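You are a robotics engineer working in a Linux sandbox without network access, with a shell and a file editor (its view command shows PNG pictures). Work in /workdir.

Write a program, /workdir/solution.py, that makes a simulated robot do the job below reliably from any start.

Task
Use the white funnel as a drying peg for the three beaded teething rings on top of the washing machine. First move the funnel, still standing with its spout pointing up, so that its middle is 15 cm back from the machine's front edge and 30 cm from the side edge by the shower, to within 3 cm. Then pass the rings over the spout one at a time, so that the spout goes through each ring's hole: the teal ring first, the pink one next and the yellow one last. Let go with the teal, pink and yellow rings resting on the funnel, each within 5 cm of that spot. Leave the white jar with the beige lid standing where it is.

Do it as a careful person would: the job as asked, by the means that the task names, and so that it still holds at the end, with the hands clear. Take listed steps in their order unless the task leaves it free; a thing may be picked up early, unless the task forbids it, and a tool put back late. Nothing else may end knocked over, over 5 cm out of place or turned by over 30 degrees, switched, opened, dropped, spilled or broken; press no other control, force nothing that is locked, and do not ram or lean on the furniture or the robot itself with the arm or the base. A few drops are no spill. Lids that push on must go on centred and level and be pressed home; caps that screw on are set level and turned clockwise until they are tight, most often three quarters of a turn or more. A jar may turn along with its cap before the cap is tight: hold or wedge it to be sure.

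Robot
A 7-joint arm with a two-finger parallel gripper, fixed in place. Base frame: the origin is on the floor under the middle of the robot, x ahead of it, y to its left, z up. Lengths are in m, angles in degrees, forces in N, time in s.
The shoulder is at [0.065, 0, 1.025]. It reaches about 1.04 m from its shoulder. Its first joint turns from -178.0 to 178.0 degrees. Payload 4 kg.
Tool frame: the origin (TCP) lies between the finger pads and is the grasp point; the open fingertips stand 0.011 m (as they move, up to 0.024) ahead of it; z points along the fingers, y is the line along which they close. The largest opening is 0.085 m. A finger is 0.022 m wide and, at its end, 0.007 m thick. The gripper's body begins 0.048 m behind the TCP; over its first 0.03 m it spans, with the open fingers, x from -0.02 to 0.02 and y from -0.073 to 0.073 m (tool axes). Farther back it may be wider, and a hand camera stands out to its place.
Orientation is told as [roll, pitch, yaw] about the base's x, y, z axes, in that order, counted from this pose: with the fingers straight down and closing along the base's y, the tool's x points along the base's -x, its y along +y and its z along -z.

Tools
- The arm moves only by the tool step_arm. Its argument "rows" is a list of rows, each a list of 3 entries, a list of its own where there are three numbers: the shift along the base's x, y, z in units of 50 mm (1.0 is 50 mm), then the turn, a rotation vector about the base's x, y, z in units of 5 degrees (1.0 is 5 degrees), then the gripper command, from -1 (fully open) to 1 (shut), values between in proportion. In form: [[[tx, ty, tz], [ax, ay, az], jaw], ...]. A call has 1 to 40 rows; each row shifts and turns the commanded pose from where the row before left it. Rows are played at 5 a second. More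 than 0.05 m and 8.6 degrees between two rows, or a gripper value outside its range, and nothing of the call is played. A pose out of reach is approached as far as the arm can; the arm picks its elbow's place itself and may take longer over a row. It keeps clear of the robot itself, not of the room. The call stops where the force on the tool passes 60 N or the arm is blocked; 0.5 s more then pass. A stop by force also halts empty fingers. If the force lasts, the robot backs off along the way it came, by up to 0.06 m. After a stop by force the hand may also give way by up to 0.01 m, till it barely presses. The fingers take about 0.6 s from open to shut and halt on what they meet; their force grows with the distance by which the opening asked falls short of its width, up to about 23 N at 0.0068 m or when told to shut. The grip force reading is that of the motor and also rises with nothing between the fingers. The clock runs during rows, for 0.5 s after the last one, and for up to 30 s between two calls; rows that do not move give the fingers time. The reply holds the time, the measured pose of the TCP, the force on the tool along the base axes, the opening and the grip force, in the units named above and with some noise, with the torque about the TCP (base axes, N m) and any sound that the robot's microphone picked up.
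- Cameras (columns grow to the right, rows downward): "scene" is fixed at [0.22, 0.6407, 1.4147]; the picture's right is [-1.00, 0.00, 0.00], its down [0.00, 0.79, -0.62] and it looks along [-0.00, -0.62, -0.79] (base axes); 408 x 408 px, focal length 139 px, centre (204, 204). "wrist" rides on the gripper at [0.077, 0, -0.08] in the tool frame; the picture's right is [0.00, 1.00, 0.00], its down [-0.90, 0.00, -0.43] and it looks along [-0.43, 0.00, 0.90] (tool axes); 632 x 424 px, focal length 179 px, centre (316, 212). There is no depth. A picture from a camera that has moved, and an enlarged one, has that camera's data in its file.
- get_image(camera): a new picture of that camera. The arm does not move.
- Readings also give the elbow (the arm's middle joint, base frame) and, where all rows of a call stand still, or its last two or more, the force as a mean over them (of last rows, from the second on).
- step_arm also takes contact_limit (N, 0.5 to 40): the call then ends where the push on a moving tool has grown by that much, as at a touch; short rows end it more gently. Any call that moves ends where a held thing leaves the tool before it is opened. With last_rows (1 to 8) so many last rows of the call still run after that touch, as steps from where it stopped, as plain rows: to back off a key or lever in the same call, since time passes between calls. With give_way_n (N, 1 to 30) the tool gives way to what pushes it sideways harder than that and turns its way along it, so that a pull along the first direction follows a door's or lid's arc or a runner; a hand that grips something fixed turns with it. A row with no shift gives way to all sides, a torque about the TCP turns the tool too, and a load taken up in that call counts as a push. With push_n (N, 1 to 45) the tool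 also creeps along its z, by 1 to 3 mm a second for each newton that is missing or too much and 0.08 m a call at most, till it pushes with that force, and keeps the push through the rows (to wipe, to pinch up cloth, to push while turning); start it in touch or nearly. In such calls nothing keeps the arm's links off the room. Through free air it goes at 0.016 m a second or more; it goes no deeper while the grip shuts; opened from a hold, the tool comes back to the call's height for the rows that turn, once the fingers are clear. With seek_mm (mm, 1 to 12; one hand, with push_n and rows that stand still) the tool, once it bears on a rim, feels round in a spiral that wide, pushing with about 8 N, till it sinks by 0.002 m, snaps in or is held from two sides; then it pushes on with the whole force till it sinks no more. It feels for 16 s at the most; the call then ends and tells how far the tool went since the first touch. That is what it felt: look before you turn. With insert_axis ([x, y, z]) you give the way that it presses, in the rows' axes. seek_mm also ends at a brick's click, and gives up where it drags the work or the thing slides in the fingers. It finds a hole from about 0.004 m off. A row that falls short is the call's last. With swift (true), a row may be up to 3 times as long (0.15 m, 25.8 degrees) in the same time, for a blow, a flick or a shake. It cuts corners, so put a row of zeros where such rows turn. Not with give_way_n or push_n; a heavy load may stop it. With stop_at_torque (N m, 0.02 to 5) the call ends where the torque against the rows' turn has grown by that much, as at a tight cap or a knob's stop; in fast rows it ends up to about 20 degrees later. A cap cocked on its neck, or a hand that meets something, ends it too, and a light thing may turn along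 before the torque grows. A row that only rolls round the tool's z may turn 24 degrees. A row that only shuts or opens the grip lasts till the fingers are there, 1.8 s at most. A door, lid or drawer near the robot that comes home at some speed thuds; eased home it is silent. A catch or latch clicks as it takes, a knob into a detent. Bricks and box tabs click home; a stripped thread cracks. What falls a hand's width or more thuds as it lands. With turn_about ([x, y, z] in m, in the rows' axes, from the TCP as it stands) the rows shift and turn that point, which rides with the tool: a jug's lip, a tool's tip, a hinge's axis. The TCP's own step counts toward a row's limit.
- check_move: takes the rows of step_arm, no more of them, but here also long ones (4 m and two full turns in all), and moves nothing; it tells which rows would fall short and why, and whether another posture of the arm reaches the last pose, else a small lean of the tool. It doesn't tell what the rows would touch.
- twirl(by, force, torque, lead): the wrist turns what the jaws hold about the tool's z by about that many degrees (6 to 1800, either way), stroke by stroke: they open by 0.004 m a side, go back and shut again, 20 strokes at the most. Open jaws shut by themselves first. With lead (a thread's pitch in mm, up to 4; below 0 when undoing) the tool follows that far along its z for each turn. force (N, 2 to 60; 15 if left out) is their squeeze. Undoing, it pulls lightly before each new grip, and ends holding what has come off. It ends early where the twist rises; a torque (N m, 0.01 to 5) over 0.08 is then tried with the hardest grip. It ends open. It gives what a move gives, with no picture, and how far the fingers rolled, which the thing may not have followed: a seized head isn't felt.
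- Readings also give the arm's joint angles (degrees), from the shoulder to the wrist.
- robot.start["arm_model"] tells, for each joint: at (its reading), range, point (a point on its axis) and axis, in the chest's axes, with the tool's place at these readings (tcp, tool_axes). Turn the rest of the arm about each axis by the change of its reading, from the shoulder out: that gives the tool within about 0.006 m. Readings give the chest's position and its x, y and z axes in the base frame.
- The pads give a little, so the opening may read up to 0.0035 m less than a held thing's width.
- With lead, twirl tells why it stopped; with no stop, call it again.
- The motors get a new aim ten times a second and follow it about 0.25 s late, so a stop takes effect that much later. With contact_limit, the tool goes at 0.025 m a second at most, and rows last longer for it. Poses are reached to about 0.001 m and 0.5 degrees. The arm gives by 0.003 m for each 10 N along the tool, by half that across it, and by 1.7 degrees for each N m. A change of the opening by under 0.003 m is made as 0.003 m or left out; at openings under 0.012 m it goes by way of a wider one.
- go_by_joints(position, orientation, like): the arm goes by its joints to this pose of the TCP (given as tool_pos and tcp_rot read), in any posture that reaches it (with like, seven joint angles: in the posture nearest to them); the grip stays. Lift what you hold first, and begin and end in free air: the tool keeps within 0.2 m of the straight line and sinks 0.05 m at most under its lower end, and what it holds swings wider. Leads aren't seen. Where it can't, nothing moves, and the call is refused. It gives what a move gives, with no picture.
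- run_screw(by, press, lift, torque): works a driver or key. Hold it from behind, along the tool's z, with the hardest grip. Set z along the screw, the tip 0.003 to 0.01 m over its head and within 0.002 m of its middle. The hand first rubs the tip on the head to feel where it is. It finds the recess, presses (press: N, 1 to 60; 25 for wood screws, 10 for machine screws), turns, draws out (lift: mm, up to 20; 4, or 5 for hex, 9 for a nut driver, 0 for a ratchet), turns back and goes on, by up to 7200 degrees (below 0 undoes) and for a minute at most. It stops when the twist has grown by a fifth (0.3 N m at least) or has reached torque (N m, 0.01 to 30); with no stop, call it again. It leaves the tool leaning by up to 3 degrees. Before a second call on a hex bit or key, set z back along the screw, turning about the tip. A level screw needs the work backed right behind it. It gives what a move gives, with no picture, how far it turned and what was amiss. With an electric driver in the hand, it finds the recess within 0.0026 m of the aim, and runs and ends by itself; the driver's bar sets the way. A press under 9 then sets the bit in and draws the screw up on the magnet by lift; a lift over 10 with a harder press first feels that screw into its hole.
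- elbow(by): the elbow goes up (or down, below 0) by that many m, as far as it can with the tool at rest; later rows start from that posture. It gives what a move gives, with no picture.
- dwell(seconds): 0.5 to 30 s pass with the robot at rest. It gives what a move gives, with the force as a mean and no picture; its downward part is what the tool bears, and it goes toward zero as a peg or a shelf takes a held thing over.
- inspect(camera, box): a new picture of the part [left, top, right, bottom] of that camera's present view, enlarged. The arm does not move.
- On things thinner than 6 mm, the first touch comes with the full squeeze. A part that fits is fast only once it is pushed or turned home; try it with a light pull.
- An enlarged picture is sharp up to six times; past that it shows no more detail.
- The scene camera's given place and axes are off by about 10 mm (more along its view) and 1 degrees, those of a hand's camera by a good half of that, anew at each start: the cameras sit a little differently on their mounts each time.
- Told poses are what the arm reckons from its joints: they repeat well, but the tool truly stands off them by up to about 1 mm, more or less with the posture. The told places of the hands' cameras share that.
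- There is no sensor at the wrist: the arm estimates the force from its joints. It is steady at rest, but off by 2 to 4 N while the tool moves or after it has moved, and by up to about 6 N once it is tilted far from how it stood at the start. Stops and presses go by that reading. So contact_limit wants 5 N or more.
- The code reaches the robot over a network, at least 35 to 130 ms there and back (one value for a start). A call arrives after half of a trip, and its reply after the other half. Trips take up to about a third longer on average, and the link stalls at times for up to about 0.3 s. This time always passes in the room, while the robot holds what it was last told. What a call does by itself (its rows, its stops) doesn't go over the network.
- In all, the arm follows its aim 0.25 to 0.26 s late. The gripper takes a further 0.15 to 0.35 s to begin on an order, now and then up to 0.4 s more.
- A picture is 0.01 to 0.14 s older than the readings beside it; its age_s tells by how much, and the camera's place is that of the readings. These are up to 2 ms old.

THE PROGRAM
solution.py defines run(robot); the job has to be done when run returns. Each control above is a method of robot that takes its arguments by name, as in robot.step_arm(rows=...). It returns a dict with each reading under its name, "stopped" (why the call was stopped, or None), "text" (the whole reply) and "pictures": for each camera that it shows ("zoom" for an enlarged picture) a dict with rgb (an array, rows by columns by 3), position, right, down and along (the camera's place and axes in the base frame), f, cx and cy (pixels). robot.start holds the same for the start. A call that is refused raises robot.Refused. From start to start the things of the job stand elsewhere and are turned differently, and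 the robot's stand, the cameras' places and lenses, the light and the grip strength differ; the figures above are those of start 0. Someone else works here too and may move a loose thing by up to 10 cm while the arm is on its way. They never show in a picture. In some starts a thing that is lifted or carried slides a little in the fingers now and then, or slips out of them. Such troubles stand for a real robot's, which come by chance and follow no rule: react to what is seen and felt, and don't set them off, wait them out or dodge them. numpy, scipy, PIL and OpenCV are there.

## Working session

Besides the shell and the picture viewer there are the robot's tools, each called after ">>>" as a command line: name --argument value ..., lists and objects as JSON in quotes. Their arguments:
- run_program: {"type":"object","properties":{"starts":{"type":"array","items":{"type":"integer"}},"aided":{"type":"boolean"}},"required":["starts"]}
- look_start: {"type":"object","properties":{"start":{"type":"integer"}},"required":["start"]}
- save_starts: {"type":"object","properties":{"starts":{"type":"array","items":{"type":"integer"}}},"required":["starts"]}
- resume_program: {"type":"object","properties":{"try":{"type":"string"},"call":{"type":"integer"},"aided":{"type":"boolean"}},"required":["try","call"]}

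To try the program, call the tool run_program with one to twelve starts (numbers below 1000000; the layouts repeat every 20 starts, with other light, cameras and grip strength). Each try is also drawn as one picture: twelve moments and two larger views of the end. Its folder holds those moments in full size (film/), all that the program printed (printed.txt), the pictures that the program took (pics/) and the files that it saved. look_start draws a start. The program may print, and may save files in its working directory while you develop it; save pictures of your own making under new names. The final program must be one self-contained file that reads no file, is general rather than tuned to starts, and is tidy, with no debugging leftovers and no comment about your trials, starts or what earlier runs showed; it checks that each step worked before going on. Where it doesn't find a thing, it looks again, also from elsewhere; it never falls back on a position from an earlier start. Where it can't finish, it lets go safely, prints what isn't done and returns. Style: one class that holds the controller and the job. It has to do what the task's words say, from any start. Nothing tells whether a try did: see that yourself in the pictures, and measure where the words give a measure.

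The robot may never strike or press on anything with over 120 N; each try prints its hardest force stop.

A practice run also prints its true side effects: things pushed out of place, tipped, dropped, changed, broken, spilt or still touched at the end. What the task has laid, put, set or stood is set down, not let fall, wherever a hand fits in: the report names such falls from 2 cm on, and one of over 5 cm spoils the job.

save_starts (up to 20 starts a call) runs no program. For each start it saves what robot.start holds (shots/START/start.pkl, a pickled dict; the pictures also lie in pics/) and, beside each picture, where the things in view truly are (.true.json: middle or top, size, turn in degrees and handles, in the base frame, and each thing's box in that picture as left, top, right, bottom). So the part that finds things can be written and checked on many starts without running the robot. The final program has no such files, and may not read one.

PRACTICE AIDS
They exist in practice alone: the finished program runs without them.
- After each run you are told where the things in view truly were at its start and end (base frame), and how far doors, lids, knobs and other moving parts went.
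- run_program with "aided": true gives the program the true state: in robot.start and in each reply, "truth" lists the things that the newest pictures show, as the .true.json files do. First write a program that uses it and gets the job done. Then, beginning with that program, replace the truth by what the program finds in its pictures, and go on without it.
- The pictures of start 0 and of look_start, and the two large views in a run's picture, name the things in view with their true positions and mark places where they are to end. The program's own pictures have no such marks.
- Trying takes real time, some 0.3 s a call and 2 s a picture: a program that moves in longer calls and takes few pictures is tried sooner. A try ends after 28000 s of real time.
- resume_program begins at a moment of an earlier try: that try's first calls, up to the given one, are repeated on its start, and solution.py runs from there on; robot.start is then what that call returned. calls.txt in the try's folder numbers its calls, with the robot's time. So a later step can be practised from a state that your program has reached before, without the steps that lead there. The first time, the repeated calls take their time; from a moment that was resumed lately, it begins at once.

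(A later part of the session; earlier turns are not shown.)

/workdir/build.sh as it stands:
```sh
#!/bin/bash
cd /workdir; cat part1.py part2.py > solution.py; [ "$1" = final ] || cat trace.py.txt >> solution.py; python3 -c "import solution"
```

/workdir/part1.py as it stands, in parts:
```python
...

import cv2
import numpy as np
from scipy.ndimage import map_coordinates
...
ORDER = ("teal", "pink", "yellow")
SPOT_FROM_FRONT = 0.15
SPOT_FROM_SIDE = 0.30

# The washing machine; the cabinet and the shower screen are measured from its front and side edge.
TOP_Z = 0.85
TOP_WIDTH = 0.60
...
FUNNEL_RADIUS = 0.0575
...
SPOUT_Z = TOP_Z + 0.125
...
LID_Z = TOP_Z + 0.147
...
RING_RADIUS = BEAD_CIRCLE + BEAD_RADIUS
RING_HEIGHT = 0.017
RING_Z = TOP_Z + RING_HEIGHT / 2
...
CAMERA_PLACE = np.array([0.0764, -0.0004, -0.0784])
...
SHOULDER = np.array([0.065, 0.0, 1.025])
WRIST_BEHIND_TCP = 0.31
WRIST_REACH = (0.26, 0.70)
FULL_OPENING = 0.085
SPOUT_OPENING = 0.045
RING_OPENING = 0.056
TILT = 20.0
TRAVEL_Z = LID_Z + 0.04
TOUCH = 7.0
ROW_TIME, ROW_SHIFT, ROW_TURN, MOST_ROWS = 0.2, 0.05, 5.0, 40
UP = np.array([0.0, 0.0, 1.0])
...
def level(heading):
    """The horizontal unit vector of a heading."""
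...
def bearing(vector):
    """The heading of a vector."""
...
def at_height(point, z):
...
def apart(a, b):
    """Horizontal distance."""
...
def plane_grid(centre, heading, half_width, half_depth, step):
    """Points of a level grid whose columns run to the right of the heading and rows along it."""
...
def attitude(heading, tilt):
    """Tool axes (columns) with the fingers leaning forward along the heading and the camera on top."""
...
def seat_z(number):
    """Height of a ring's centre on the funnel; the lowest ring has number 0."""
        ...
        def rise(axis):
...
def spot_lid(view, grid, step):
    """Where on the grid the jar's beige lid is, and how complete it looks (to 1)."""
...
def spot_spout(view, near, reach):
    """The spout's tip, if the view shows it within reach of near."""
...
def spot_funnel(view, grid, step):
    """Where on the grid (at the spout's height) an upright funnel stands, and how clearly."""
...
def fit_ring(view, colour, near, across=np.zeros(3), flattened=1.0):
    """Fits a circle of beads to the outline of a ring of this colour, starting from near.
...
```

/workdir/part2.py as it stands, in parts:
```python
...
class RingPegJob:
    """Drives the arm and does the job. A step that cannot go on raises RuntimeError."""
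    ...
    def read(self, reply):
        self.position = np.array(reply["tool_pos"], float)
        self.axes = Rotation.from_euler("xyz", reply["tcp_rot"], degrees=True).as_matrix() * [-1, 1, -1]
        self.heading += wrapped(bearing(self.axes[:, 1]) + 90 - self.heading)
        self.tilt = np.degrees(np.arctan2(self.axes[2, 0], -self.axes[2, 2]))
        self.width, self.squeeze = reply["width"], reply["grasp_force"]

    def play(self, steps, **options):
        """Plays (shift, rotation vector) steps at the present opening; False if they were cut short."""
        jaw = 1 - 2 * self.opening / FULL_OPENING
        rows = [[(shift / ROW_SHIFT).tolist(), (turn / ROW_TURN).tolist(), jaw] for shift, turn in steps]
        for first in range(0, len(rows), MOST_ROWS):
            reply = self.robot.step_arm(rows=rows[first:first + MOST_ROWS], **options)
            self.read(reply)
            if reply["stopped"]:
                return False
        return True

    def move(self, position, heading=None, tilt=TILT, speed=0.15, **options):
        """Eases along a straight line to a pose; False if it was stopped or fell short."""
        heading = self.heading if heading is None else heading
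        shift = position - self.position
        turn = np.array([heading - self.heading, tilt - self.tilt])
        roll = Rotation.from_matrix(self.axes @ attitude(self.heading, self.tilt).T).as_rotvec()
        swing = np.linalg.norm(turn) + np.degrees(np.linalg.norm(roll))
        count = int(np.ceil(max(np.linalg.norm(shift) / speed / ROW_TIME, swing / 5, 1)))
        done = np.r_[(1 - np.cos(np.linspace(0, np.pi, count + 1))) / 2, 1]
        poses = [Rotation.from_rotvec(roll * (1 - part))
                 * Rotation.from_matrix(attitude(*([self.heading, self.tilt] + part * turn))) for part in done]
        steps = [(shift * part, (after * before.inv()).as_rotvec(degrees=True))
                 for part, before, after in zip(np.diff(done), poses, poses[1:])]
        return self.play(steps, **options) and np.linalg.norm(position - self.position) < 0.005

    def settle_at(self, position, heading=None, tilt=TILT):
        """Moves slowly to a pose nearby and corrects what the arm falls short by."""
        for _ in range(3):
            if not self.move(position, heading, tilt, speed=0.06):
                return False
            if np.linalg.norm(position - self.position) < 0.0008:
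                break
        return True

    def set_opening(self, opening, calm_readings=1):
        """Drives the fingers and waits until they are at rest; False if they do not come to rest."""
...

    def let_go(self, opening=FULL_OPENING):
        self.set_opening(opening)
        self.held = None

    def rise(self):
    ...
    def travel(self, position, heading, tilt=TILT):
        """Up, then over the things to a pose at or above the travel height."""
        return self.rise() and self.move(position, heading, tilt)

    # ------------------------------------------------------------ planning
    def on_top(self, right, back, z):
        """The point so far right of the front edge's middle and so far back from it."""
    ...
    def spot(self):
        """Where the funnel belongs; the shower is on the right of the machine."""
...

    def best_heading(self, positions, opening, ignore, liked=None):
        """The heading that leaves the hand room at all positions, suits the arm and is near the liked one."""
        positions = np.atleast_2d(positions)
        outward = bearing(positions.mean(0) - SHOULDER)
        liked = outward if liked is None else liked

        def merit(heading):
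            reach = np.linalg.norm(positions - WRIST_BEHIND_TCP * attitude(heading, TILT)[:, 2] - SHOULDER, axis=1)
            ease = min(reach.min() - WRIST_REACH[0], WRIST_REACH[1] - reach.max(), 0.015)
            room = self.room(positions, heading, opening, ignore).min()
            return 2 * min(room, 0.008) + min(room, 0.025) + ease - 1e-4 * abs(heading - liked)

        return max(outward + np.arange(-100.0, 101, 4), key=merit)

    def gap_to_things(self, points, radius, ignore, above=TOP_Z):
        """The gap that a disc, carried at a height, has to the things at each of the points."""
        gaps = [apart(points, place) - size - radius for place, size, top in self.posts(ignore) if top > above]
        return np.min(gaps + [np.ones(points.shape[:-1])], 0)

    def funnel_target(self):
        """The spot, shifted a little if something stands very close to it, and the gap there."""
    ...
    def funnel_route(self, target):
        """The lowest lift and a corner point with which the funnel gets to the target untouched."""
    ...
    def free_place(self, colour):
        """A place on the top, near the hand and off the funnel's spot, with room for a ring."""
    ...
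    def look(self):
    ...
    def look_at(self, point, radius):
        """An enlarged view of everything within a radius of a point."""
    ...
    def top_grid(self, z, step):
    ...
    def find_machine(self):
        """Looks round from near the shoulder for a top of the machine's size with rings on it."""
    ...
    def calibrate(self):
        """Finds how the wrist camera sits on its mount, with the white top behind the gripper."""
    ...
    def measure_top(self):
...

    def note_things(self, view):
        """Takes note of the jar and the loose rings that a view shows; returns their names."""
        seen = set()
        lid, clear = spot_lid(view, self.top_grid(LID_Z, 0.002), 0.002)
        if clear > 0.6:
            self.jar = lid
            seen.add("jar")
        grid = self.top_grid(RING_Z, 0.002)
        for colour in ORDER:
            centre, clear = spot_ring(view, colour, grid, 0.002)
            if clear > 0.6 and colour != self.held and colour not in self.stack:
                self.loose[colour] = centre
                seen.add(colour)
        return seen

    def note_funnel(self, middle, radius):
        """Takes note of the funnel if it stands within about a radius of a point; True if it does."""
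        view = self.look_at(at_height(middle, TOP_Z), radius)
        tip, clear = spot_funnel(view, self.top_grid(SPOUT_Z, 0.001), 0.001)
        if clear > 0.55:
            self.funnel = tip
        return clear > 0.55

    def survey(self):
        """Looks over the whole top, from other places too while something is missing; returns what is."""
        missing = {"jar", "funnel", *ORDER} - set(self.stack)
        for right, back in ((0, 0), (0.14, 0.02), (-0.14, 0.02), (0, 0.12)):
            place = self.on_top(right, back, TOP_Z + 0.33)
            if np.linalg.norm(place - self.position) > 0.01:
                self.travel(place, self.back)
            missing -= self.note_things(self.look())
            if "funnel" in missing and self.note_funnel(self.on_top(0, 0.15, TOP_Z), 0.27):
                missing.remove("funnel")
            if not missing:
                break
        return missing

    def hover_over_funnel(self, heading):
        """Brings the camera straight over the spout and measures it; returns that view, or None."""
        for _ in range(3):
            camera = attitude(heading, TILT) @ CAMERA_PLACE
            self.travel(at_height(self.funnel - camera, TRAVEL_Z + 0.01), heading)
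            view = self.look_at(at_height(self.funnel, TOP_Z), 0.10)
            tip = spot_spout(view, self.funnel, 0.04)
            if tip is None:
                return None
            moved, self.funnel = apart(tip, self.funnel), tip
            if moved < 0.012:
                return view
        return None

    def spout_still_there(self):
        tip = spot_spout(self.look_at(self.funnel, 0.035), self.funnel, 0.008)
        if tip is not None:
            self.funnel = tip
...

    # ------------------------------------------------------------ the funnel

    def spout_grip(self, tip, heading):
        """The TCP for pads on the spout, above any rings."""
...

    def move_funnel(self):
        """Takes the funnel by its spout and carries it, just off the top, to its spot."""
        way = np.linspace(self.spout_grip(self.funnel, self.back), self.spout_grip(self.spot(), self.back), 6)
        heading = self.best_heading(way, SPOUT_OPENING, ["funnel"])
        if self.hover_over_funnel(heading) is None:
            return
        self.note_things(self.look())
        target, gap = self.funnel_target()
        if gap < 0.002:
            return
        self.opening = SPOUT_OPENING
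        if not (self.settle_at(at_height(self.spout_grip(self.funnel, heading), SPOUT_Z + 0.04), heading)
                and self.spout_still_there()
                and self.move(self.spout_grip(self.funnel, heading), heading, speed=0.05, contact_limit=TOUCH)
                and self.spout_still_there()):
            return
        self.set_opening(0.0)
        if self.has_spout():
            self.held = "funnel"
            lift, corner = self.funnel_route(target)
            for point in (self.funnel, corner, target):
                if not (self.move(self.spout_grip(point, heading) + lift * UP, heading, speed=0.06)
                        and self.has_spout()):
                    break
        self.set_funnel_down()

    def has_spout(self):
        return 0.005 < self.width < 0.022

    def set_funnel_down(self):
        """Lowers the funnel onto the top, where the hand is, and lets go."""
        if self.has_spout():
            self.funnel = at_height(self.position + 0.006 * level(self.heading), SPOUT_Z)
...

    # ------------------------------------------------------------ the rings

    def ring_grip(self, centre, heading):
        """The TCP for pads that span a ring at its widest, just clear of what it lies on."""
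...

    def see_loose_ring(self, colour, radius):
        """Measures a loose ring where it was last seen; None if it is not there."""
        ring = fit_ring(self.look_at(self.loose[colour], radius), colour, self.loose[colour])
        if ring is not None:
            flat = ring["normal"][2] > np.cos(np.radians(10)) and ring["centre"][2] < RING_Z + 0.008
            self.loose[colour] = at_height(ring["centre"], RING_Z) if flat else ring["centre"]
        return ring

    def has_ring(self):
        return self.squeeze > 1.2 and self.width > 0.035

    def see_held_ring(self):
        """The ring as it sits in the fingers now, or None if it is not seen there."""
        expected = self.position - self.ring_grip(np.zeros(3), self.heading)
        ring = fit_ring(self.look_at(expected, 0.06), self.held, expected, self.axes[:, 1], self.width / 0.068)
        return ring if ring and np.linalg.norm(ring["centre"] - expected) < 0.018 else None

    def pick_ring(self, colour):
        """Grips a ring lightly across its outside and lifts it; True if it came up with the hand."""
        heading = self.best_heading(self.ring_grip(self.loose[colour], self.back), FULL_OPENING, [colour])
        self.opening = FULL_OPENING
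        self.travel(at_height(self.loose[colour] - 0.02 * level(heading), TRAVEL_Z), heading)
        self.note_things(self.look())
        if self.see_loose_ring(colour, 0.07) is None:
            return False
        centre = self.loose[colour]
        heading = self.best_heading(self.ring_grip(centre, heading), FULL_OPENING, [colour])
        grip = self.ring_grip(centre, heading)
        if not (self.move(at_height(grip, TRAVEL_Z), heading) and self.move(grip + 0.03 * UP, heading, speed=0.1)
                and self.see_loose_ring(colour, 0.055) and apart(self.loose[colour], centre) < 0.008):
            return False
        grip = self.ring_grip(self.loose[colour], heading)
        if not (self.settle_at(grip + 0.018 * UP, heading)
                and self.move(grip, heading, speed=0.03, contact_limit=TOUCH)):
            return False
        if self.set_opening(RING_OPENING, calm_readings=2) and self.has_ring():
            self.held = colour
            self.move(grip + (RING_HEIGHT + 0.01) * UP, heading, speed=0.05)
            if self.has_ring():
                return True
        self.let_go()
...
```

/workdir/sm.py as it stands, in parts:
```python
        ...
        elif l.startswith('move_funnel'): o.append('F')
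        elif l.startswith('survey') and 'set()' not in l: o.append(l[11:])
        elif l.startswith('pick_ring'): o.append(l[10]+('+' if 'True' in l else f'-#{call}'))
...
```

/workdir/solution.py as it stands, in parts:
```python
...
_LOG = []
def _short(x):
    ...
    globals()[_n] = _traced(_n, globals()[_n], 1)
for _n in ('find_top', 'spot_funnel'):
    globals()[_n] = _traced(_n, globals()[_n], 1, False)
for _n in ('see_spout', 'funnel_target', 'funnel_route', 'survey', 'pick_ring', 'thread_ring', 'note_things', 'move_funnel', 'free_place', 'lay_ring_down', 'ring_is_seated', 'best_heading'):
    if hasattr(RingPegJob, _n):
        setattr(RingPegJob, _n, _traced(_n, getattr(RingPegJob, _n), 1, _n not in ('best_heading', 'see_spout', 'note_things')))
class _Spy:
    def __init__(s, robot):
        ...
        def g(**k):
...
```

```bash
cd /workdir && export OMP_NUM_THREADS=1 OPENBLAS_NUM_THREADS=1 && python3 - <<'EOF'
s=open('part2.py').read()
def rep(a,b):
    global s
    assert s.count(a)==1,(s.count(a),a)
    s=s.replace(a,b)
def between(a,b,new):
    global s
    i=s.index(a); j=s.index(b,i) if b else len(s)
    s=s[:i]+new+s[j:]

rep('''        self.width, self.squeeze = reply["width"], reply["grasp_force"]
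''','''        self.width, self.squeeze = reply["width"], reply["grasp_force"]
        self.stopped = reply.get("stopped") or ""

    def holding(self):
        """Whether the fingers still feel the thing that they took."""
        if self.held == "funnel":
            return 0.005 < self.width < 0.022
        return self.held is not None and self.squeeze > 1.2 and self.width > 0.035
''')
rep('''            reply = self.robot.step_arm(rows=rows[first:first + MOST_ROWS], **options)
            self.read(reply)
            if reply["stopped"]:
''','''            self.read(self.robot.step_arm(rows=rows[first:first + MOST_ROWS], **options))
            if self.stopped:
''')
rep('''    def move(self, position, heading=None, tilt=TILT, speed=0.15, **options):
        """Eases along a straight line to a pose; False if it was stopped or fell short."""
        heading = self.heading if heading is None else heading
''','''    def glide(self, position, heading, tilt, speed, **options):
        """Eases along a straight line to a pose; False if it was stopped or fell short."""
''')
rep('''    def settle_at(self, position, heading=None, tilt=TILT):
        """Moves slowly to a pose nearby and corrects what the arm falls short by."""
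        for _ in range(3):
            if not self.move(position, heading, tilt, speed=0.06):
''','''    def move(self, position, heading=None, tilt=TILT, speed=0.15, **options):
        """Glides to a pose, and goes on after a stop for a slip if the thing is still held; True on arrival."""
        heading = self.heading if heading is None else heading
        for _ in range(4):
            if self.glide(position, heading, tilt, speed, **options):
                return True
            if not (self.held and "left the tool" in self.stopped
                    and self.set_opening(self.opening) and self.holding()):
                break
        return False

    def settle_at(self, position, heading):
        """Moves slowly to a pose nearby and corrects what the arm falls short by."""
        for _ in range(3):
            if not self.move(position, heading, speed=0.06):
''')
rep('''    def let_go(self, opening=FULL_OPENING):
        self.set_opening(opening)
        self.held = None
''','''    def let_go(self):
        self.set_opening(SPOUT_OPENING if self.held == "funnel" else FULL_OPENING)
        self.held = None
''')
rep('''        """Up, then over the things to a pose at or above the travel height."""
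        return self.rise() and self.move(position, heading, tilt)
''','''        """Up, then over the things to a pose at or above the travel height; an empty hand opens."""
        if not self.rise():
            return False
        if self.held is None:
            self.opening = FULL_OPENING
        return self.move(position, heading, tilt)
''')
between('    def best_heading(','    def gap_to_things','''    def best_heading(self, positions, opening, ignore, normal=UP):
        """The heading that suits the arm and leaves the hand room at all positions.

        A leaning ring, given by its normal, is best gripped across its level diameter.
        """
        positions = np.atleast_2d(positions)
        outward = bearing(positions.mean(0) - SHOULDER)

        def merit(heading):
            axes = attitude(heading, TILT)
            reach = np.linalg.norm(positions - WRIST_BEHIND_TCP * axes[:, 2] - SHOULDER, axis=1)
            ease = min(reach.min() - WRIST_REACH[0], WRIST_REACH[1] - reach.max(), 0.015)
            room = self.room(positions, heading, opening, ignore).min()
            return (2 * min(room, 0.008) + min(room, 0.025) + ease
                    - 0.05 * abs(normal @ axes[:, 1]) - 1e-4 * abs(heading - outward))

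        return max(outward + np.arange(-100.0, 101, 4), key=merit)

''')
between('    def note_things(','    def hover_over_funnel','''    def note_things(self, view):
        """Takes note of the jar and the loose rings that a view shows; returns their names."""
        seen = set()
        lid, clear = spot_lid(view, self.top_grid(LID_Z, 0.002), 0.002)
        if clear > 0.6:
            if clear > 0.85 or self.jar is None or apart(lid, self.jar) > 0.025:
                self.jar = lid
            seen.add("jar")
        grid = self.top_grid(RING_Z, 0.002)
        for colour in set(ORDER) - {self.held, *self.stack}:
            centre, clear = spot_ring(view, colour, grid, 0.002)
            if clear > 0.4:
                self.loose[colour] = centre
                seen.add(colour)
        return seen

    def note_funnel(self, view):
        """Takes note of the funnel if a view shows it standing upright; returns its name if so."""
        tip, clear = spot_funnel(view, self.top_grid(SPOUT_Z, 0.001), 0.001)
        if clear < 0.55:
            return set()
        self.funnel = tip
        return {"funnel"}

    def survey(self):
        """Looks over the whole top, and from other places too while something is missing."""
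        missing = {"funnel", *ORDER} - set(self.stack) | ({"jar"} if self.jar is None else set())
        for right, back in ((0, 0), (0.14, 0.02), (-0.14, 0.02), (0, 0.12), (0.2, 0.1), (-0.2, 0.1)):
            place = self.on_top(right, back, TOP_Z + 0.33)
            if np.linalg.norm(place - self.position) > 0.01:
                self.travel(place, self.back)
            closer = self.look_at(self.on_top(0, 0.15, TOP_Z), 0.27)
            missing -= self.note_funnel(closer) | self.note_things(closer)
            if missing:
                missing -= self.note_things(self.look())
            if not missing:
                return
        if missing & {"funnel", "jar", *ORDER[len(self.stack):][:1]}:
            raise RuntimeError("not seen on the top: " + ", ".join(sorted(missing)))

''')
between('    def spout_still_there','    # ------------------------------------------------------------ the funnel','''    def see_spout(self, reach):
        """Measures the spout again; returns that view, or None if it is not within reach of where it was."""
        view = self.look_at(self.funnel, 0.04)
        tip = spot_spout(view, self.funnel, reach)
        if tip is None:
            return None
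        self.funnel = tip
        return view

''')
between('    def move_funnel','    # ------------------------------------------------------------ the rings','''    def move_funnel(self):
        """Takes the funnel by its spout and carries it, just off the top, to its spot."""
        way = np.linspace(self.spout_grip(self.funnel, self.back), self.spout_grip(self.spot(), self.back), 6)
        heading = self.best_heading(way, SPOUT_OPENING, ["funnel"])
        if self.hover_over_funnel(heading) is None:
            return
        self.note_things(self.look())
        target, gap = self.funnel_target()
        if gap < 0.002:
            return
        self.opening = SPOUT_OPENING
        above = at_height(self.spout_grip(self.funnel, heading), SPOUT_Z + 0.04)
        if not (self.settle_at(above, heading) and self.see_spout(0.008)
                and self.move(self.spout_grip(self.funnel, heading), heading, speed=0.05, contact_limit=TOUCH)
                and self.see_spout(0.008)):
            return
        self.held = "funnel"
        self.set_opening(0.0)
        lift, corner = self.funnel_route(target)
        for point in (self.funnel, corner, target):
            if not (self.holding() and self.move(self.spout_grip(point, heading) + lift * UP, heading, speed=0.06)):
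                break
        self.set_funnel_down()

    def set_funnel_down(self):
        """Lowers the funnel, if it is still in the fingers, onto the top and lets go."""
        if self.holding():
            self.move(self.spout_grip(self.position + 0.006 * level(self.heading), self.heading),
                      speed=0.03, contact_limit=TOUCH)
        self.let_go()

''')
between('    def see_loose_ring','',"""    def see_loose_ring(self, colour, radius):
        \"\"\"Measures a loose ring where it was last seen; returns its normal, or None if it is not there.\"\"\"
        ring = fit_ring(self.look_at(self.loose[colour], radius), colour, self.loose[colour])
        if ring is None:
            return None
        flat = ring["normal"][2] > np.cos(np.radians(10)) and ring["centre"][2] < RING_Z + 0.008
        self.loose[colour] = at_height(ring["centre"], RING_Z) if flat else ring["centre"] - 0.002 * UP
        return UP if flat else ring["normal"]

    def see_held_ring(self):
        \"\"\"The centre of the ring in the fingers, or None unless it is seen there and is about level.\"\"\"
        expected = self.position - self.ring_grip(np.zeros(3), self.heading)
        ring = fit_ring(self.look_at(expected, 0.06), self.held, expected, self.axes[:, 1], self.width / 0.066)
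        if ring and np.linalg.norm(ring["centre"] - expected) < 0.02 and ring["normal"][2] > np.cos(np.radians(35)):
            return ring["centre"]
        return None

    def pick_ring(self, colour):
        \"\"\"Grips a ring lightly across its outside and lifts it; True if it came up with the hand.\"\"\"
        heading = self.best_heading(self.ring_grip(self.loose[colour], self.back), FULL_OPENING, [colour])
        self.travel(at_height(self.loose[colour] - 0.02 * level(heading), TRAVEL_Z), heading)
        self.note_things(self.look())
        normal = self.see_loose_ring(colour, 0.07)
        if normal is None:
            return False
        centre = self.loose[colour]
        heading = self.best_heading(self.ring_grip(centre, heading), FULL_OPENING, [colour], normal)
        grip = self.ring_grip(centre, heading)
        if self.room(grip, heading, FULL_OPENING, [colour]) < -0.005:
            raise RuntimeError(f"the hand has no room at the {colour} ring")
        if not (self.move(at_height(grip, TRAVEL_Z), heading) and self.move(grip + 0.03 * UP, heading, speed=0.1)):
            return False
        if self.see_loose_ring(colour, 0.055) is None or apart(self.loose[colour], centre) > 0.008:
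            return False
        grip = self.ring_grip(self.loose[colour], heading)
        if not (self.settle_at(grip + 0.018 * UP, heading)
                and self.move(grip, heading, speed=0.03, contact_limit=TOUCH)):
            return False
        self.held = colour
        if self.set_opening(RING_OPENING, calm_readings=2) and self.holding():
            self.move(grip + (RING_HEIGHT + 0.01) * UP, heading, speed=0.05)
            if self.holding():
                return True
        self.let_go()
        return False

    def carry_to_spout(self, heading):
        \"\"\"Carries the held ring low toward the funnel, then up until the camera is straight over the spout.\"\"\"
        way = np.linspace(self.position, at_height(self.funnel, self.position[2]), 40)
        free = ((self.room(way, self.heading, FULL_OPENING, [self.held]) > 0.012)
                & (self.gap_to_things(way, RING_RADIUS, [self.held]) > 0.015))
        last = max(0, np.argmin(free) - 1)
        z = self.ring_grip(self.funnel + 0.03 * UP, heading)[2]
        over = at_height(self.funnel - attitude(heading, TILT) @ CAMERA_PLACE, z)
        return ((last < 2 or self.move(way[last], speed=0.08))
                and self.move(at_height(self.position, z), speed=0.1) and self.move(over, heading, speed=0.08))

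    def peg_is_ready(self):
        \"\"\"Measures the spout beside the held ring; True if the funnel stands as it was left, rings and all.\"\"\"
        view = self.see_spout(0.012)
        if view and self.stack:
            grid = plane_grid(at_height(self.funnel, seat_z(len(self.stack) - 1)), 0, 0.07, 0.07, 0.001)
            centre, clear = spot_ring(view, self.stack[-1], grid, 0.001)
            if clear < 0.2 or apart(centre, self.funnel) > 0.02:
                self.stack.pop()
                return False
        return bool(view)

    def thread_ring(self):
        \"\"\"Passes the held ring over the spout and lowers it to its seat; False if it cannot go on.\"\"\"
        seat = at_height(self.funnel, seat_z(len(self.stack)))
        heading = self.best_heading(self.ring_grip(seat, self.back), FULL_OPENING, ["funnel", self.held])
        if not (self.carry_to_spout(heading) and self.peg_is_ready()):
            return False
        for _ in range(8):
            centre = self.see_held_ring()
            if centre is None:
                return False

            def ring_to(z):
                return self.position + at_height(self.funnel, z) - centre

            if centre[2] < SPOUT_Z - 0.006 and apart(centre, self.funnel) < 0.012:
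                self.move(ring_to(seat[2] + 0.008), heading, speed=0.04, contact_limit=TOUCH)
                return True
            if centre[2] < SPOUT_Z + 0.02:
                self.move(self.position + (SPOUT_Z + 0.03 - centre[2]) * UP, heading, speed=0.06)
            elif apart(centre, self.funnel) > 0.002:
                self.settle_at(ring_to(centre[2]), heading)
            else:
                self.move(ring_to(SPOUT_Z - 0.012), heading, speed=0.04, contact_limit=TOUCH)
        return False

    def lay_ring_down(self):
        \"\"\"Takes the ring, if it is still in the fingers, down to a free place on the top and lets go.\"\"\"
        if self.holding():
            self.rise()
            self.note_things(self.look())
            self.note_funnel(self.look_at(self.funnel - 0.1 * UP, 0.18))
        for _ in range(3):
            if not self.holding():
                break
            place = self.free_place(self.held)
            heading = self.best_heading(self.ring_grip(place, self.back), FULL_OPENING, [self.held])
            grip = self.ring_grip(place, heading) + 0.003 * UP
            if self.travel(at_height(grip, TRAVEL_Z), heading) and self.move(grip + 0.04 * UP, speed=0.1):
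                self.move(grip, speed=0.03, contact_limit=TOUCH)
                break
        self.let_go()

    def ring_is_seated(self, colour):
        \"\"\"Looks down the spout: True if the ring lies round it, below its tip.\"\"\"
        view = self.hover_over_funnel(self.heading)
        ring = view and fit_ring(view, colour, at_height(self.funnel, seat_z(len(self.stack))))
        return bool(ring) and apart(ring["centre"], self.funnel) < 0.015 and ring["centre"][2] < SPOUT_Z - 0.01

    def place_ring(self, colour):
        if not self.pick_ring(colour):
            return
        if not self.thread_ring() and self.holding():
            self.lay_ring_down()
            return
        self.let_go()
        if ORDER[len(self.stack)] == colour and self.ring_is_seated(colour):
            self.stack.append(colour)
            del self.loose[colour]

    def clear_spot(self):
        \"\"\"Lays aside the ring that is in the way of the funnel.\"\"\"
        in_the_way = [colour for colour, centre in self.loose.items()
                      if apart(centre, self.spot()) < FUNNEL_RADIUS + RING_RADIUS + 0.01]
        if not in_the_way:
            raise RuntimeError("the jar stands too close to the funnel's spot")
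        if self.pick_ring(in_the_way[0]):
            self.lay_ring_down()

    # ------------------------------------------------------------ the whole job

    def undone(self):
        \"\"\"What is still to do, as far as the pictures have shown.\"\"\"
        placed = self.funnel is not None and apart(self.funnel, self.spot()) <= SPOT_TOLERANCE
        return ([] if placed else ["funnel"]) + list(ORDER[len(self.stack):])

    def work(self):
        \"\"\"Looks at the top and takes the next step that it calls for, until none is left.\"\"\"
        self.find_machine()
        self.calibrate()
        self.measure_top()
        for _ in range(MOST_STEPS):
            self.survey()
            undone = self.undone()
            if not undone:
                return
            if undone[0] != "funnel":
                self.place_ring(undone[0])
            elif self.funnel_target()[1] < 0.002:
                self.clear_spot()
            else:
                self.move_funnel()
        raise RuntimeError("too many tries came to nothing")

    def withdraw(self):
        \"\"\"Puts down whatever is in the fingers and takes the hand up out of the way.\"\"\"
        if self.held == "funnel":
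            self.set_funnel_down()
        elif self.held:
            self.lay_ring_down()
        self.rise()

    def run(self):
        try:
            self.work()
        except (RuntimeError, self.robot.Refused) as trouble:
            print(f"Stopped: {trouble}. Not in place: {', '.join(self.undone()) or 'unknown'}.")
            with contextlib.suppress(self.robot.Refused):
                self.withdraw()
        else:
            print(f"Done: the funnel is {1000 * apart(self.funnel, self.spot()):.0f} mm from its spot "
                  f"and bears the rings in the order {', '.join(self.stack)}.")


def run(robot):
    RingPegJob(robot).run()
""")
open('part2.py','w').write(s)
s=open('part1.py').read()
rep('import cv2\n','import contextlib\n\nimport cv2\n')
rep('SPOT_FROM_SIDE = 0.30\n','SPOT_FROM_SIDE = 0.30\nSPOT_TOLERANCE = 0.02\nMOST_STEPS = 24\n')
open('part1.py','w').write(s)
s=open('trace.py.txt').read()
rep("'see_spout', 'funnel_target'","'peg_is_ready', 'funnel_target'")
rep("for _n in ('find_top', 'spot_funnel'):","for _n in ('find_top', 'spot_funnel'):")
rep("class _Spy:","""_sr = spot_ring
def spot_ring(view, colour, grid, step):
    r = _sr(view, colour, grid, step)
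    if step < 0.0015: _LOG.append(f'spot_ring({colour}) -> {_short(r)}')
    return r
class _Spy:""")
open('trace.py.txt','w').write(s)
s=open('sm.py').read()
rep("elif l.startswith('survey') and 'set()' not in l: o.append(l[11:])","elif l.startswith('peg_is_ready') and 'False' in l: o.append('peg-')\n        elif l.startswith('lay_ring_down'): o.append('laid')")
open('sm.py','w').write(s)
EOF
./build.sh; python3 -m pyflakes solution.py 2>/dev/null | head; grep -n "has_ring\|has_spout\|spout_still" part2.py
```

```text
(no output)
```

>>> run_program --starts '[8,11,14,16,25,29,30,32,33,35,37,38]' --aided true

```text
start 8: the program ran to its end; ended at 161 s after 124 calls; force stops 0; side effects: none; picture: runs/011_start8/film.png
truly, at the start (base frame, m): funnel middle [0.571, 0.143, 0.912], turned -132.0 degrees; washer top top [0.465, 0.327, 0.85], turned -45.0 degrees; teething ring middle [0.279, 0.422, 0.858], turned -40.0 degrees; teething ring middle [0.331, 0.556, 0.858], turned 9.0 degrees; teething ring middle [0.339, 0.354, 0.858], turned -135.0 degrees; scent bead jar middle [0.641, 0.301, 0.917], turned 175.0 degrees; jar lid middle [0.641, 0.301, 0.991], turned 175.0 degrees; washer program dial middle [0.342, 0.205, 0.783], turned to 0.0 degrees (shut 0.0, open 310.0)
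truly, at the end (base frame, m): funnel middle [0.461, 0.323, 0.912], turned -132.0 degrees; teething ring middle [0.461, 0.323, 0.918], turned -87.0 degrees; teething ring middle [0.461, 0.323, 0.935], turned -18.0 degrees; teething ring middle [0.462, 0.323, 0.952], turned -138.0 degrees; scent bead jar middle [0.641, 0.301, 0.917], turned 175.0 degrees; jar lid middle [0.641, 0.301, 0.991], turned 175.0 degrees; washer program dial middle [0.342, 0.205, 0.783], turned to 0.0 degrees (shut 0.0, open 310.0); toilet roll middle [0.677, 0.506, 1.172], turned -25.0 degrees; toilet roll middle [0.573, 0.6, 1.172], turned -72.0 degrees
truly, parts that move: washer program dial turns from 0 (shut) to 310 (open) degrees: 0 at the start, 0 to 0 on the way, 0 at the end; detergent drawer slides from 0 (shut) to 170 (open) mm: 0 at the start, 0 to 0 on the way, 0 at the end; washer door turns from 0 (shut) to 125 (open) degrees: 0 at the start, 0 to 0 on the way, 0 at the end
Done: the funnel is 1 mm from its spot and bears the rings in the order teal, pink, yellow.

start 11: the program ran to its end; ended at 143 s after 113 calls; force stops 0; side effects: none; picture: runs/011_start11/film.png
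truly, at the start (base frame, m): funnel middle [0.438, 0.262, 0.912], turned -42.0 degrees; washer top top [0.465, 0.327, 0.85], turned -45.0 degrees; teething ring middle [0.266, 0.484, 0.858], turned 89.0 degrees; teething ring middle [0.363, 0.562, 0.858], turned 31.0 degrees; teething ring middle [0.345, 0.39, 0.858], turned 29.0 degrees; scent bead jar middle [0.56, 0.134, 0.917], turned -63.0 degrees; jar lid middle [0.56, 0.134, 0.991], turned -63.0 degrees; washer program dial middle [0.342, 0.205, 0.783], turned to 0.0 degrees (shut 0.0, open 310.0)
truly, at the end (base frame, m): funnel middle [0.462, 0.322, 0.912], turned -42.0 degrees; teething ring middle [0.462, 0.322, 0.918], turned 63.0 degrees; teething ring middle [0.462, 0.321, 0.935], turned 2.0 degrees; teething ring middle [0.461, 0.321, 0.952], turned 25.0 degrees; scent bead jar middle [0.56, 0.134, 0.917], turned -63.0 degrees; jar lid middle [0.56, 0.134, 0.991], turned -63.0 degrees; washer program dial middle [0.342, 0.205, 0.783], turned to 0.0 degrees (shut 0.0, open 310.0); toilet roll middle [0.677, 0.506, 1.172], turned -25.0 degrees; toilet roll middle [0.573, 0.6, 1.172], turned -72.0 degrees
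truly, parts that move: washer program dial turns from 0 (shut) to 310 (open) degrees: 0 at the start, 0 to 0 on the way, 0 at the end; detergent drawer slides from 0 (shut) to 170 (open) mm: 0 at the start, 0 to 0 on the way, 0 at the end; washer door turns from 0 (shut) to 125 (open) degrees: 0 at the start, 0 to 0 on the way, 0 at the end
Done: the funnel is 1 mm from its spot and bears the rings in the order teal, pink, yellow.

start 14: the program ran to its end; ended at 152 s after 123 calls; force stops 0; side effects: none; picture: runs/011_start14/film.png
truly, at the start (base frame, m): funnel middle [0.456, 0.213, 0.912], turned -45.0 degrees; washer top top [0.429, 0.292, 0.85], turned -45.0 degrees; teething ring middle [0.231, 0.381, 0.858], turned -32.0 degrees; teething ring middle [0.299, 0.49, 0.858], turned 118.0 degrees; teething ring middle [0.304, 0.318, 0.858], turned -135.0 degrees; scent bead jar middle [0.631, 0.261, 0.917], turned 93.0 degrees; detergent drawer middle [0.231, 0.393, 0.764], slid to 0.0 (shut 0.0, open 0.17)
truly, at the end (base frame, m): funnel middle [0.426, 0.287, 0.912], turned -42.0 degrees; washer top top [0.429, 0.292, 0.85], turned -45.0 degrees; teething ring middle [0.426, 0.287, 0.918], turned -87.0 degrees; teething ring middle [0.426, 0.287, 0.935], turned 97.0 degrees; teething ring middle [0.426, 0.287, 0.952], turned -141.0 degrees; scent bead jar middle [0.631, 0.261, 0.917], turned 93.0 degrees; jar lid middle [0.631, 0.261, 0.991], turned 93.0 degrees; washer program dial middle [0.306, 0.169, 0.783], turned to 0.0 degrees (shut 0.0, open 310.0); toilet roll middle [0.642, 0.471, 1.172], turned -25.0 degrees; toilet roll middle [0.538, 0.565, 1.172], turned -72.0 degrees
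truly, parts that move: detergent drawer slides from 0 (shut) to 170 (open) mm: 0 at the start, 0 to 0 on the way, 0 at the end; washer program dial turns from 0 (shut) to 310 (open) degrees: 0 at the start, 0 to 0 on the way, 0 at the end
Done: the funnel is 1 mm from its spot and bears the rings in the order teal, pink, yellow.

start 16: the program ran to its end; ended at 145 s after 114 calls; force stops 0; side effects: none; picture: runs/011_start16/film.png
truly, at the start (base frame, m): funnel middle [0.518, 0.223, 0.912], turned -38.0 degrees; washer top top [0.535, 0.327, 0.85], turned -45.0 degrees; teething ring middle [0.368, 0.46, 0.858], turned 129.0 degrees; teething ring middle [0.506, 0.494, 0.858], turned -144.0 degrees; teething ring middle [0.41, 0.354, 0.858], turned -135.0 degrees; scent bead jar middle [0.721, 0.293, 0.917], turned -160.0 degrees; washer program dial middle [0.412, 0.205, 0.783], turned to 0.0 degrees (shut 0.0, open 310.0)
truly, at the end (base frame, m): funnel middle [0.532, 0.324, 0.912], turned -38.0 degrees; washer top top [0.535, 0.327, 0.85], turned -45.0 degrees; teething ring middle [0.532, 0.324, 0.918], turned 97.0 degrees; teething ring middle [0.532, 0.323, 0.935], turned 176.0 degrees; teething ring middle [0.532, 0.324, 0.952], turned -145.0 degrees; scent bead jar middle [0.721, 0.293, 0.917], turned -160.0 degrees; jar lid middle [0.721, 0.293, 0.991], turned -160.0 degrees; washer program dial middle [0.412, 0.205, 0.783], turned to 0.0 degrees (shut 0.0, open 310.0); toilet roll middle [0.748, 0.506, 1.172], turned -25.0 degrees; toilet roll middle [0.644, 0.6, 1.172], turned -72.0 degrees
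truly, parts that move: washer program dial turns from 0 (shut) to 310 (open) degrees: 0 at the start, 0 to 0 on the way, 0 at the end; detergent drawer slides from 0 (shut) to 170 (open) mm: 0 at the start, 0 to 0 on the way, 0 at the end; washer door turns from 0 (shut) to 125 (open) degrees: 0 at the start, 0 to 0 on the way, 0 at the end
Done: the funnel is 1 mm from its spot and bears the rings in the order teal, pink, yellow.

start 25: the program ran to its end; ended at 143 s after 115 calls; force stops 0; side effects: none; picture: runs/011_start25/film.png
truly, at the start (base frame, m): funnel middle [0.577, 0.129, 0.912], turned 139.0 degrees; washer top top [0.465, 0.327, 0.85], turned -45.0 degrees; teething ring middle [0.228, 0.459, 0.858], turned -63.0 degrees; teething ring middle [0.315, 0.528, 0.858], turned 29.0 degrees; teething ring middle [0.296, 0.356, 0.858], turned 177.0 degrees; scent bead jar middle [0.631, 0.289, 0.917], turned 37.0 degrees; washer program dial middle [0.342, 0.205, 0.783], turned to 0.0 degrees (shut 0.0, open 310.0); jar lid middle [0.631, 0.289, 0.991], turned 37.0 degrees; detergent drawer middle [0.267, 0.429, 0.764], slid to 0.0 (shut 0.0, open 0.17)
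truly, at the end (base frame, m): funnel middle [0.46, 0.324, 0.912], turned 139.0 degrees; teething ring middle [0.46, 0.324, 0.918], turned -86.0 degrees; teething ring middle [0.459, 0.323, 0.935], turned 2.0 degrees; teething ring middle [0.46, 0.324, 0.952], turned 160.0 degrees; scent bead jar middle [0.631, 0.289, 0.917], turned 37.0 degrees; jar lid middle [0.631, 0.289, 0.991], turned 37.0 degrees; washer program dial middle [0.342, 0.205, 0.783], turned to 0.0 degrees (shut 0.0, open 310.0); toilet roll middle [0.677, 0.506, 1.172], turned -25.0 degrees; toilet roll middle [0.573, 0.6, 1.172], turned -72.0 degrees
truly, parts that move: washer program dial turns from 0 (shut) to 310 (open) degrees: 0 at the start, 0 to 0 on the way, 0 at the end; detergent drawer slides from 0 (shut) to 170 (open) mm: 0 at the start, 0 to 0 on the way, 0 at the end; washer door turns from 0 (shut) to 125 (open) degrees: 0 at the start, 0 to 0 on the way, 0 at the end
Done: the funnel is 1 mm from its spot and bears the rings in the order teal, pink, yellow.

start 29: the program ran to its end; ended at 146 s after 118 calls; force stops 0; side effects: none; picture: runs/011_start29/film.png
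truly, at the start (base frame, m): funnel middle [0.489, 0.183, 0.912], turned 138.0 degrees; washer top top [0.429, 0.292, 0.85], turned -45.0 degrees; teething ring middle [0.246, 0.438, 0.858], turned -156.0 degrees; teething ring middle [0.391, 0.476, 0.858], turned -9.0 degrees; teething ring middle [0.345, 0.383, 0.858], turned 131.0 degrees; scent bead jar middle [0.629, 0.132, 0.917], turned 138.0 degrees; toilet roll middle [0.538, 0.565, 1.172], turned -72.0 degrees; detergent drawer middle [0.231, 0.393, 0.764], slid to 0.0 (shut 0.0, open 0.17)
truly, at the end (base frame, m): funnel middle [0.426, 0.292, 0.912], turned 137.0 degrees; teething ring middle [0.425, 0.291, 0.918], turned 150.0 degrees; teething ring middle [0.425, 0.291, 0.935], turned -59.0 degrees; teething ring middle [0.425, 0.291, 0.952], turned 166.0 degrees; scent bead jar middle [0.629, 0.132, 0.917], turned 138.0 degrees; jar lid middle [0.629, 0.132, 0.991], turned 138.0 degrees; washer program dial middle [0.306, 0.169, 0.783], turned to 0.0 degrees (shut 0.0, open 310.0); toilet roll middle [0.642, 0.471, 1.172], turned -25.0 degrees; toilet roll middle [0.538, 0.565, 1.172], turned -72.0 degrees
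truly, parts that move: detergent drawer slides from 0 (shut) to 170 (open) mm: 0 at the start, 0 to 0 on the way, 0 at the end; washer program dial turns from 0 (shut) to 310 (open) degrees: 0 at the start, 0 to 0 on the way, 0 at the end
Done: the funnel is 1 mm from its spot and bears the rings in the order teal, pink, yellow.

start 30: the program ran to its end; ended at 204 s after 158 calls; force stops 0; side effects: none; picture: runs/011_start30/film.png
truly, at the start (base frame, m): funnel middle [0.619, 0.221, 0.912], turned 103.0 degrees; washer top top [0.5, 0.363, 0.85], turned -45.0 degrees; teething ring middle [0.26, 0.494, 0.858], turned 39.0 degrees; teething ring middle [0.353, 0.555, 0.858], turned -5.0 degrees; teething ring middle [0.382, 0.433, 0.858], turned -124.0 degrees; scent bead jar middle [0.696, 0.346, 0.917], turned 47.0 degrees
truly, at the end (base frame, m): funnel middle [0.497, 0.361, 0.912], turned 103.0 degrees; teething ring middle [0.496, 0.36, 0.919], turned 9.0 degrees; teething ring middle [0.497, 0.36, 0.936], turned -24.0 degrees; teething ring middle [0.496, 0.361, 0.953], turned -140.0 degrees; scent bead jar middle [0.696, 0.346, 0.917], turned 47.0 degrees; jar lid middle [0.696, 0.346, 0.991], turned 47.0 degrees; washer program dial middle [0.377, 0.24, 0.783], turned to 0.0 degrees (shut 0.0, open 310.0); toilet roll middle [0.713, 0.541, 1.172], turned -25.0 degrees; toilet roll middle [0.609, 0.636, 1.172], turned -72.0 degrees
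truly, parts that move: washer program dial turns from 0 (shut) to 310 (open) degrees: 0 at the start, 0 to 0 on the way, 0 at the end; detergent drawer slides from 0 (shut) to 170 (open) mm: 0 at the start, 0 to 0 on the way, 0 at the end; washer door turns from 0 (shut) to 125 (open) degrees: 0 at the start, 0 to 0 on the way, 0 at the end
Done: the funnel is 1 mm from its spot and bears the rings in the order teal, pink, yellow.

start 32: the program ran to its end; ended at 150 s after 115 calls; force stops 0; side effects: none; picture: runs/011_start32/film.png
truly, at the start (base frame, m): funnel middle [0.646, 0.122, 0.912], turned 134.0 degrees; washer top top [0.5, 0.292, 0.85], turned -45.0 degrees; teething ring middle [0.274, 0.423, 0.858], turned 165.0 degrees; teething ring middle [0.441, 0.396, 0.858], turned 124.0 degrees; teething ring middle [0.361, 0.279, 0.858], turned 141.0 degrees; scent bead jar middle [0.606, 0.352, 0.917], turned 48.0 degrees; jar lid middle [0.606, 0.352, 0.991], turned 48.0 degrees; washer program dial middle [0.377, 0.169, 0.783], turned to 0.0 degrees (shut 0.0, open 310.0)
truly, at the end (base frame, m): funnel middle [0.498, 0.29, 0.912], turned 130.0 degrees; teething ring middle [0.498, 0.29, 0.918], turned 145.0 degrees; teething ring middle [0.497, 0.29, 0.935], turned 64.0 degrees; teething ring middle [0.497, 0.288, 0.952], turned 135.0 degrees; scent bead jar middle [0.606, 0.352, 0.917], turned 48.0 degrees; jar lid middle [0.606, 0.352, 0.991], turned 48.0 degrees; washer program dial middle [0.377, 0.169, 0.783], turned to 0.0 degrees (shut 0.0, open 310.0); toilet roll middle [0.712, 0.471, 1.172], turned -25.0 degrees; toilet roll middle [0.609, 0.565, 1.172], turned -72.0 degrees
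truly, parts that move: washer program dial turns from 0 (shut) to 310 (open) degrees: 0 at the start, 0 to 0 on the way, 0 at the end; detergent drawer slides from 0 (shut) to 170 (open) mm: 0 at the start, 0 to 0 on the way, 0 at the end; washer door turns from 0 (shut) to 125 (open) degrees: 0 at the start, 0 to 0 on the way, 0 at the end
Done: the funnel is 1 mm from its spot and bears the rings in the order teal, pink, yellow.

start 33: the program ran to its end; ended at 179 s after 140 calls; force stops 0; side effects: none; picture: runs/011_start33/film.png
truly, at the start (base frame, m): funnel middle [0.667, 0.127, 0.912], turned -130.0 degrees; washer top top [0.535, 0.327, 0.85], turned -45.0 degrees; teething ring middle [0.312, 0.446, 0.858], turned 178.0 degrees; teething ring middle [0.51, 0.539, 0.858], turned 87.0 degrees; teething ring middle [0.411, 0.294, 0.858], turned 129.0 degrees; scent bead jar middle [0.707, 0.31, 0.917], turned 99.0 degrees; jar lid middle [0.707, 0.31, 0.991], turned 99.0 degrees; washer program dial middle [0.412, 0.205, 0.783], turned to 0.0 degrees (shut 0.0, open 310.0)
truly, at the end (base frame, m): funnel middle [0.532, 0.324, 0.912], turned -130.0 degrees; washer top top [0.535, 0.327, 0.85], turned -45.0 degrees; teething ring middle [0.532, 0.324, 0.918], turned 156.0 degrees; teething ring middle [0.531, 0.323, 0.935], turned 133.0 degrees; teething ring middle [0.53, 0.323, 0.952], turned 123.0 degrees; scent bead jar middle [0.707, 0.31, 0.917], turned 99.0 degrees; jar lid middle [0.707, 0.31, 0.991], turned 99.0 degrees; washer program dial middle [0.412, 0.205, 0.783], turned to 0.0 degrees (shut 0.0, open 310.0); toilet roll middle [0.748, 0.506, 1.172], turned -25.0 degrees; toilet roll middle [0.644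, 0.6, 1.172], turned -72.0 degrees
truly, parts that move: washer program dial turns from 0 (shut) to 310 (open) degrees: 0 at the start, 0 to 0 on the way, 0 at the end; detergent drawer slides from 0 (shut) to 170 (open) mm: 0 at the start, 0 to 0 on the way, 0 at the end; washer door turns from 0 (shut) to 125 (open) degrees: 0 at the start, 0 to 0 on the way, 0 at the end
Done: the funnel is 0 mm from its spot and bears the rings in the order teal, pink, yellow.

start 35: the program ran to its end; ended at 159 s after 126 calls; force stops 0; side effects: none; picture: runs/011_start35/film.png
truly, at the start (base frame, m): funnel middle [0.505, 0.204, 0.912], turned 44.0 degrees; washer top top [0.394, 0.327, 0.85], turned -45.0 degrees; teething ring middle [0.181, 0.433, 0.858], turned -106.0 degrees; teething ring middle [0.255, 0.544, 0.858], turned -175.0 degrees; teething ring middle [0.297, 0.269, 0.858], turned 147.0 degrees; scent bead jar middle [0.508, 0.382, 0.917], turned 41.0 degrees; jar lid middle [0.508, 0.382, 0.991], turned 41.0 degrees; toilet roll middle [0.606, 0.506, 1.172], turned -25.0 degrees; toilet roll middle [0.596, 0.517, 1.027], turned 53.0 degrees; toilet roll middle [0.503, 0.6, 1.172], turned -72.0 degrees; toilet roll middle [0.509, 0.594, 1.027], turned -41.0 degrees; toilet roll middle [0.674, 0.431, 1.027], turned 147.0 degrees; washer program dial middle [0.271, 0.205, 0.783], turned to 0.0 degrees (shut 0.0, open 310.0); toilet roll middle [0.591, 0.515, 0.929], turned 6.0 degrees; toilet roll middle [0.512, 0.6, 0.929], turned -88.0 degrees; toilet roll middle [0.672, 0.432, 0.929], turned 100.0 degrees
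truly, at the end (base frame, m): funnel middle [0.391, 0.322, 0.912], turned 43.0 degrees; washer top top [0.394, 0.327, 0.85], turned -45.0 degrees; teething ring middle [0.391, 0.321, 0.918], turned -123.0 degrees; teething ring middle [0.392, 0.321, 0.935], turned 165.0 degrees; teething ring middle [0.391, 0.32, 0.952], turned 134.0 degrees; scent bead jar middle [0.508, 0.382, 0.917], turned 41.0 degrees; jar lid middle [0.508, 0.382, 0.991], turned 41.0 degrees; washer program dial middle [0.271, 0.205, 0.783], turned to 0.0 degrees (shut 0.0, open 310.0); toilet roll middle [0.606, 0.506, 1.172], turned -25.0 degrees; toilet roll middle [0.503, 0.6, 1.172], turned -72.0 degrees
truly, parts that move: washer program dial turns from 0 (shut) to 310 (open) degrees: 0 at the start, 0 to 0 on the way, 0 at the end; detergent drawer slides from 0 (shut) to 170 (open) mm: 0 at the start, 0 to 0 on the way, 0 at the end; washer door turns from 0 (shut) to 125 (open) degrees: 0 at the start, 0 to 0 on the way, 0 at the end
Done: the funnel is 1 mm from its spot and bears the rings in the order teal, pink, yellow.

start 37: the program ran to its end; ended at 143 s after 113 calls; force stops 0; side effects: none; picture: runs/011_start37/film.png
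truly, at the start (base frame, m): funnel middle [0.58, 0.156, 0.912], turned -135.0 degrees; washer top top [0.5, 0.292, 0.85], turned -45.0 degrees; teething ring middle [0.293, 0.378, 0.858], turned 170.0 degrees; teething ring middle [0.449, 0.431, 0.858], turned 152.0 degrees; teething ring middle [0.366, 0.277, 0.858], turned -46.0 degrees; scent bead jar middle [0.706, 0.228, 0.917], turned -88.0 degrees
truly, at the end (base frame, m): funnel middle [0.497, 0.289, 0.912], turned -136.0 degrees; teething ring middle [0.497, 0.289, 0.918], turned 149.0 degrees; teething ring middle [0.496, 0.289, 0.935], turned 140.0 degrees; teething ring middle [0.496, 0.288, 0.952], turned -54.0 degrees; scent bead jar middle [0.706, 0.228, 0.917], turned -88.0 degrees; jar lid middle [0.706, 0.228, 0.991], turned -88.0 degrees; washer program dial middle [0.377, 0.169, 0.783], turned to 0.0 degrees (shut 0.0, open 310.0)
truly, parts that move: washer program dial turns from 0 (shut) to 310 (open) degrees: 0 at the start, 0 to 0 on the way, 0 at the end; detergent drawer slides from 0 (shut) to 170 (open) mm: 0 at the start, 0 to 0 on the way, 0 at the end; washer door turns from 0 (shut) to 125 (open) degrees: 0 at the start, 0 to 0 on the way, 0 at the end
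Done: the funnel is 1 mm from its spot and bears the rings in the order teal, pink, yellow.

start 38: the program ran to its end; ended at 144 s after 116 calls; force stops 0; side effects: none; picture: runs/011_start38/film.png
truly, at the start (base frame, m): funnel middle [0.474, 0.313, 0.912], turned 135.0 degrees; washer top top [0.465, 0.398, 0.85], turned -45.0 degrees; teething ring middle [0.241, 0.545, 0.858], turned -163.0 degrees; teething ring middle [0.387, 0.537, 0.858], turned 107.0 degrees; teething ring middle [0.34, 0.443, 0.858], turned -139.0 degrees; scent bead jar middle [0.718, 0.313, 0.917], turned -5.0 degrees
truly, at the end (base frame, m): funnel middle [0.461, 0.398, 0.912], turned 136.0 degrees; teething ring middle [0.461, 0.397, 0.918], turned 151.0 degrees; teething ring middle [0.46, 0.397, 0.935], turned 99.0 degrees; teething ring middle [0.461, 0.397, 0.952], turned -135.0 degrees; scent bead jar middle [0.718, 0.313, 0.917], turned -5.0 degrees; washer program dial middle [0.342, 0.275, 0.783], turned to 0.0 degrees (shut 0.0, open 310.0); jar lid middle [0.718, 0.313, 0.991], turned -5.0 degrees; toilet roll middle [0.677, 0.577, 1.172], turned -25.0 degrees
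truly, parts that move: washer program dial turns from 0 (shut) to 310 (open) degrees: 0 at the start, 0 to 0 on the way, 0 at the end; detergent drawer slides from 0 (shut) to 170 (open) mm: 0 at the start, 0 to 0 on the way, 0 at the end; washer door turns from 0 (shut) to 125 (open) degrees: 0 at the start, 0 to 0 on the way, 0 at the end
Done: the funnel is 2 mm from its spot and bears the rings in the order teal, pink, yellow.
```

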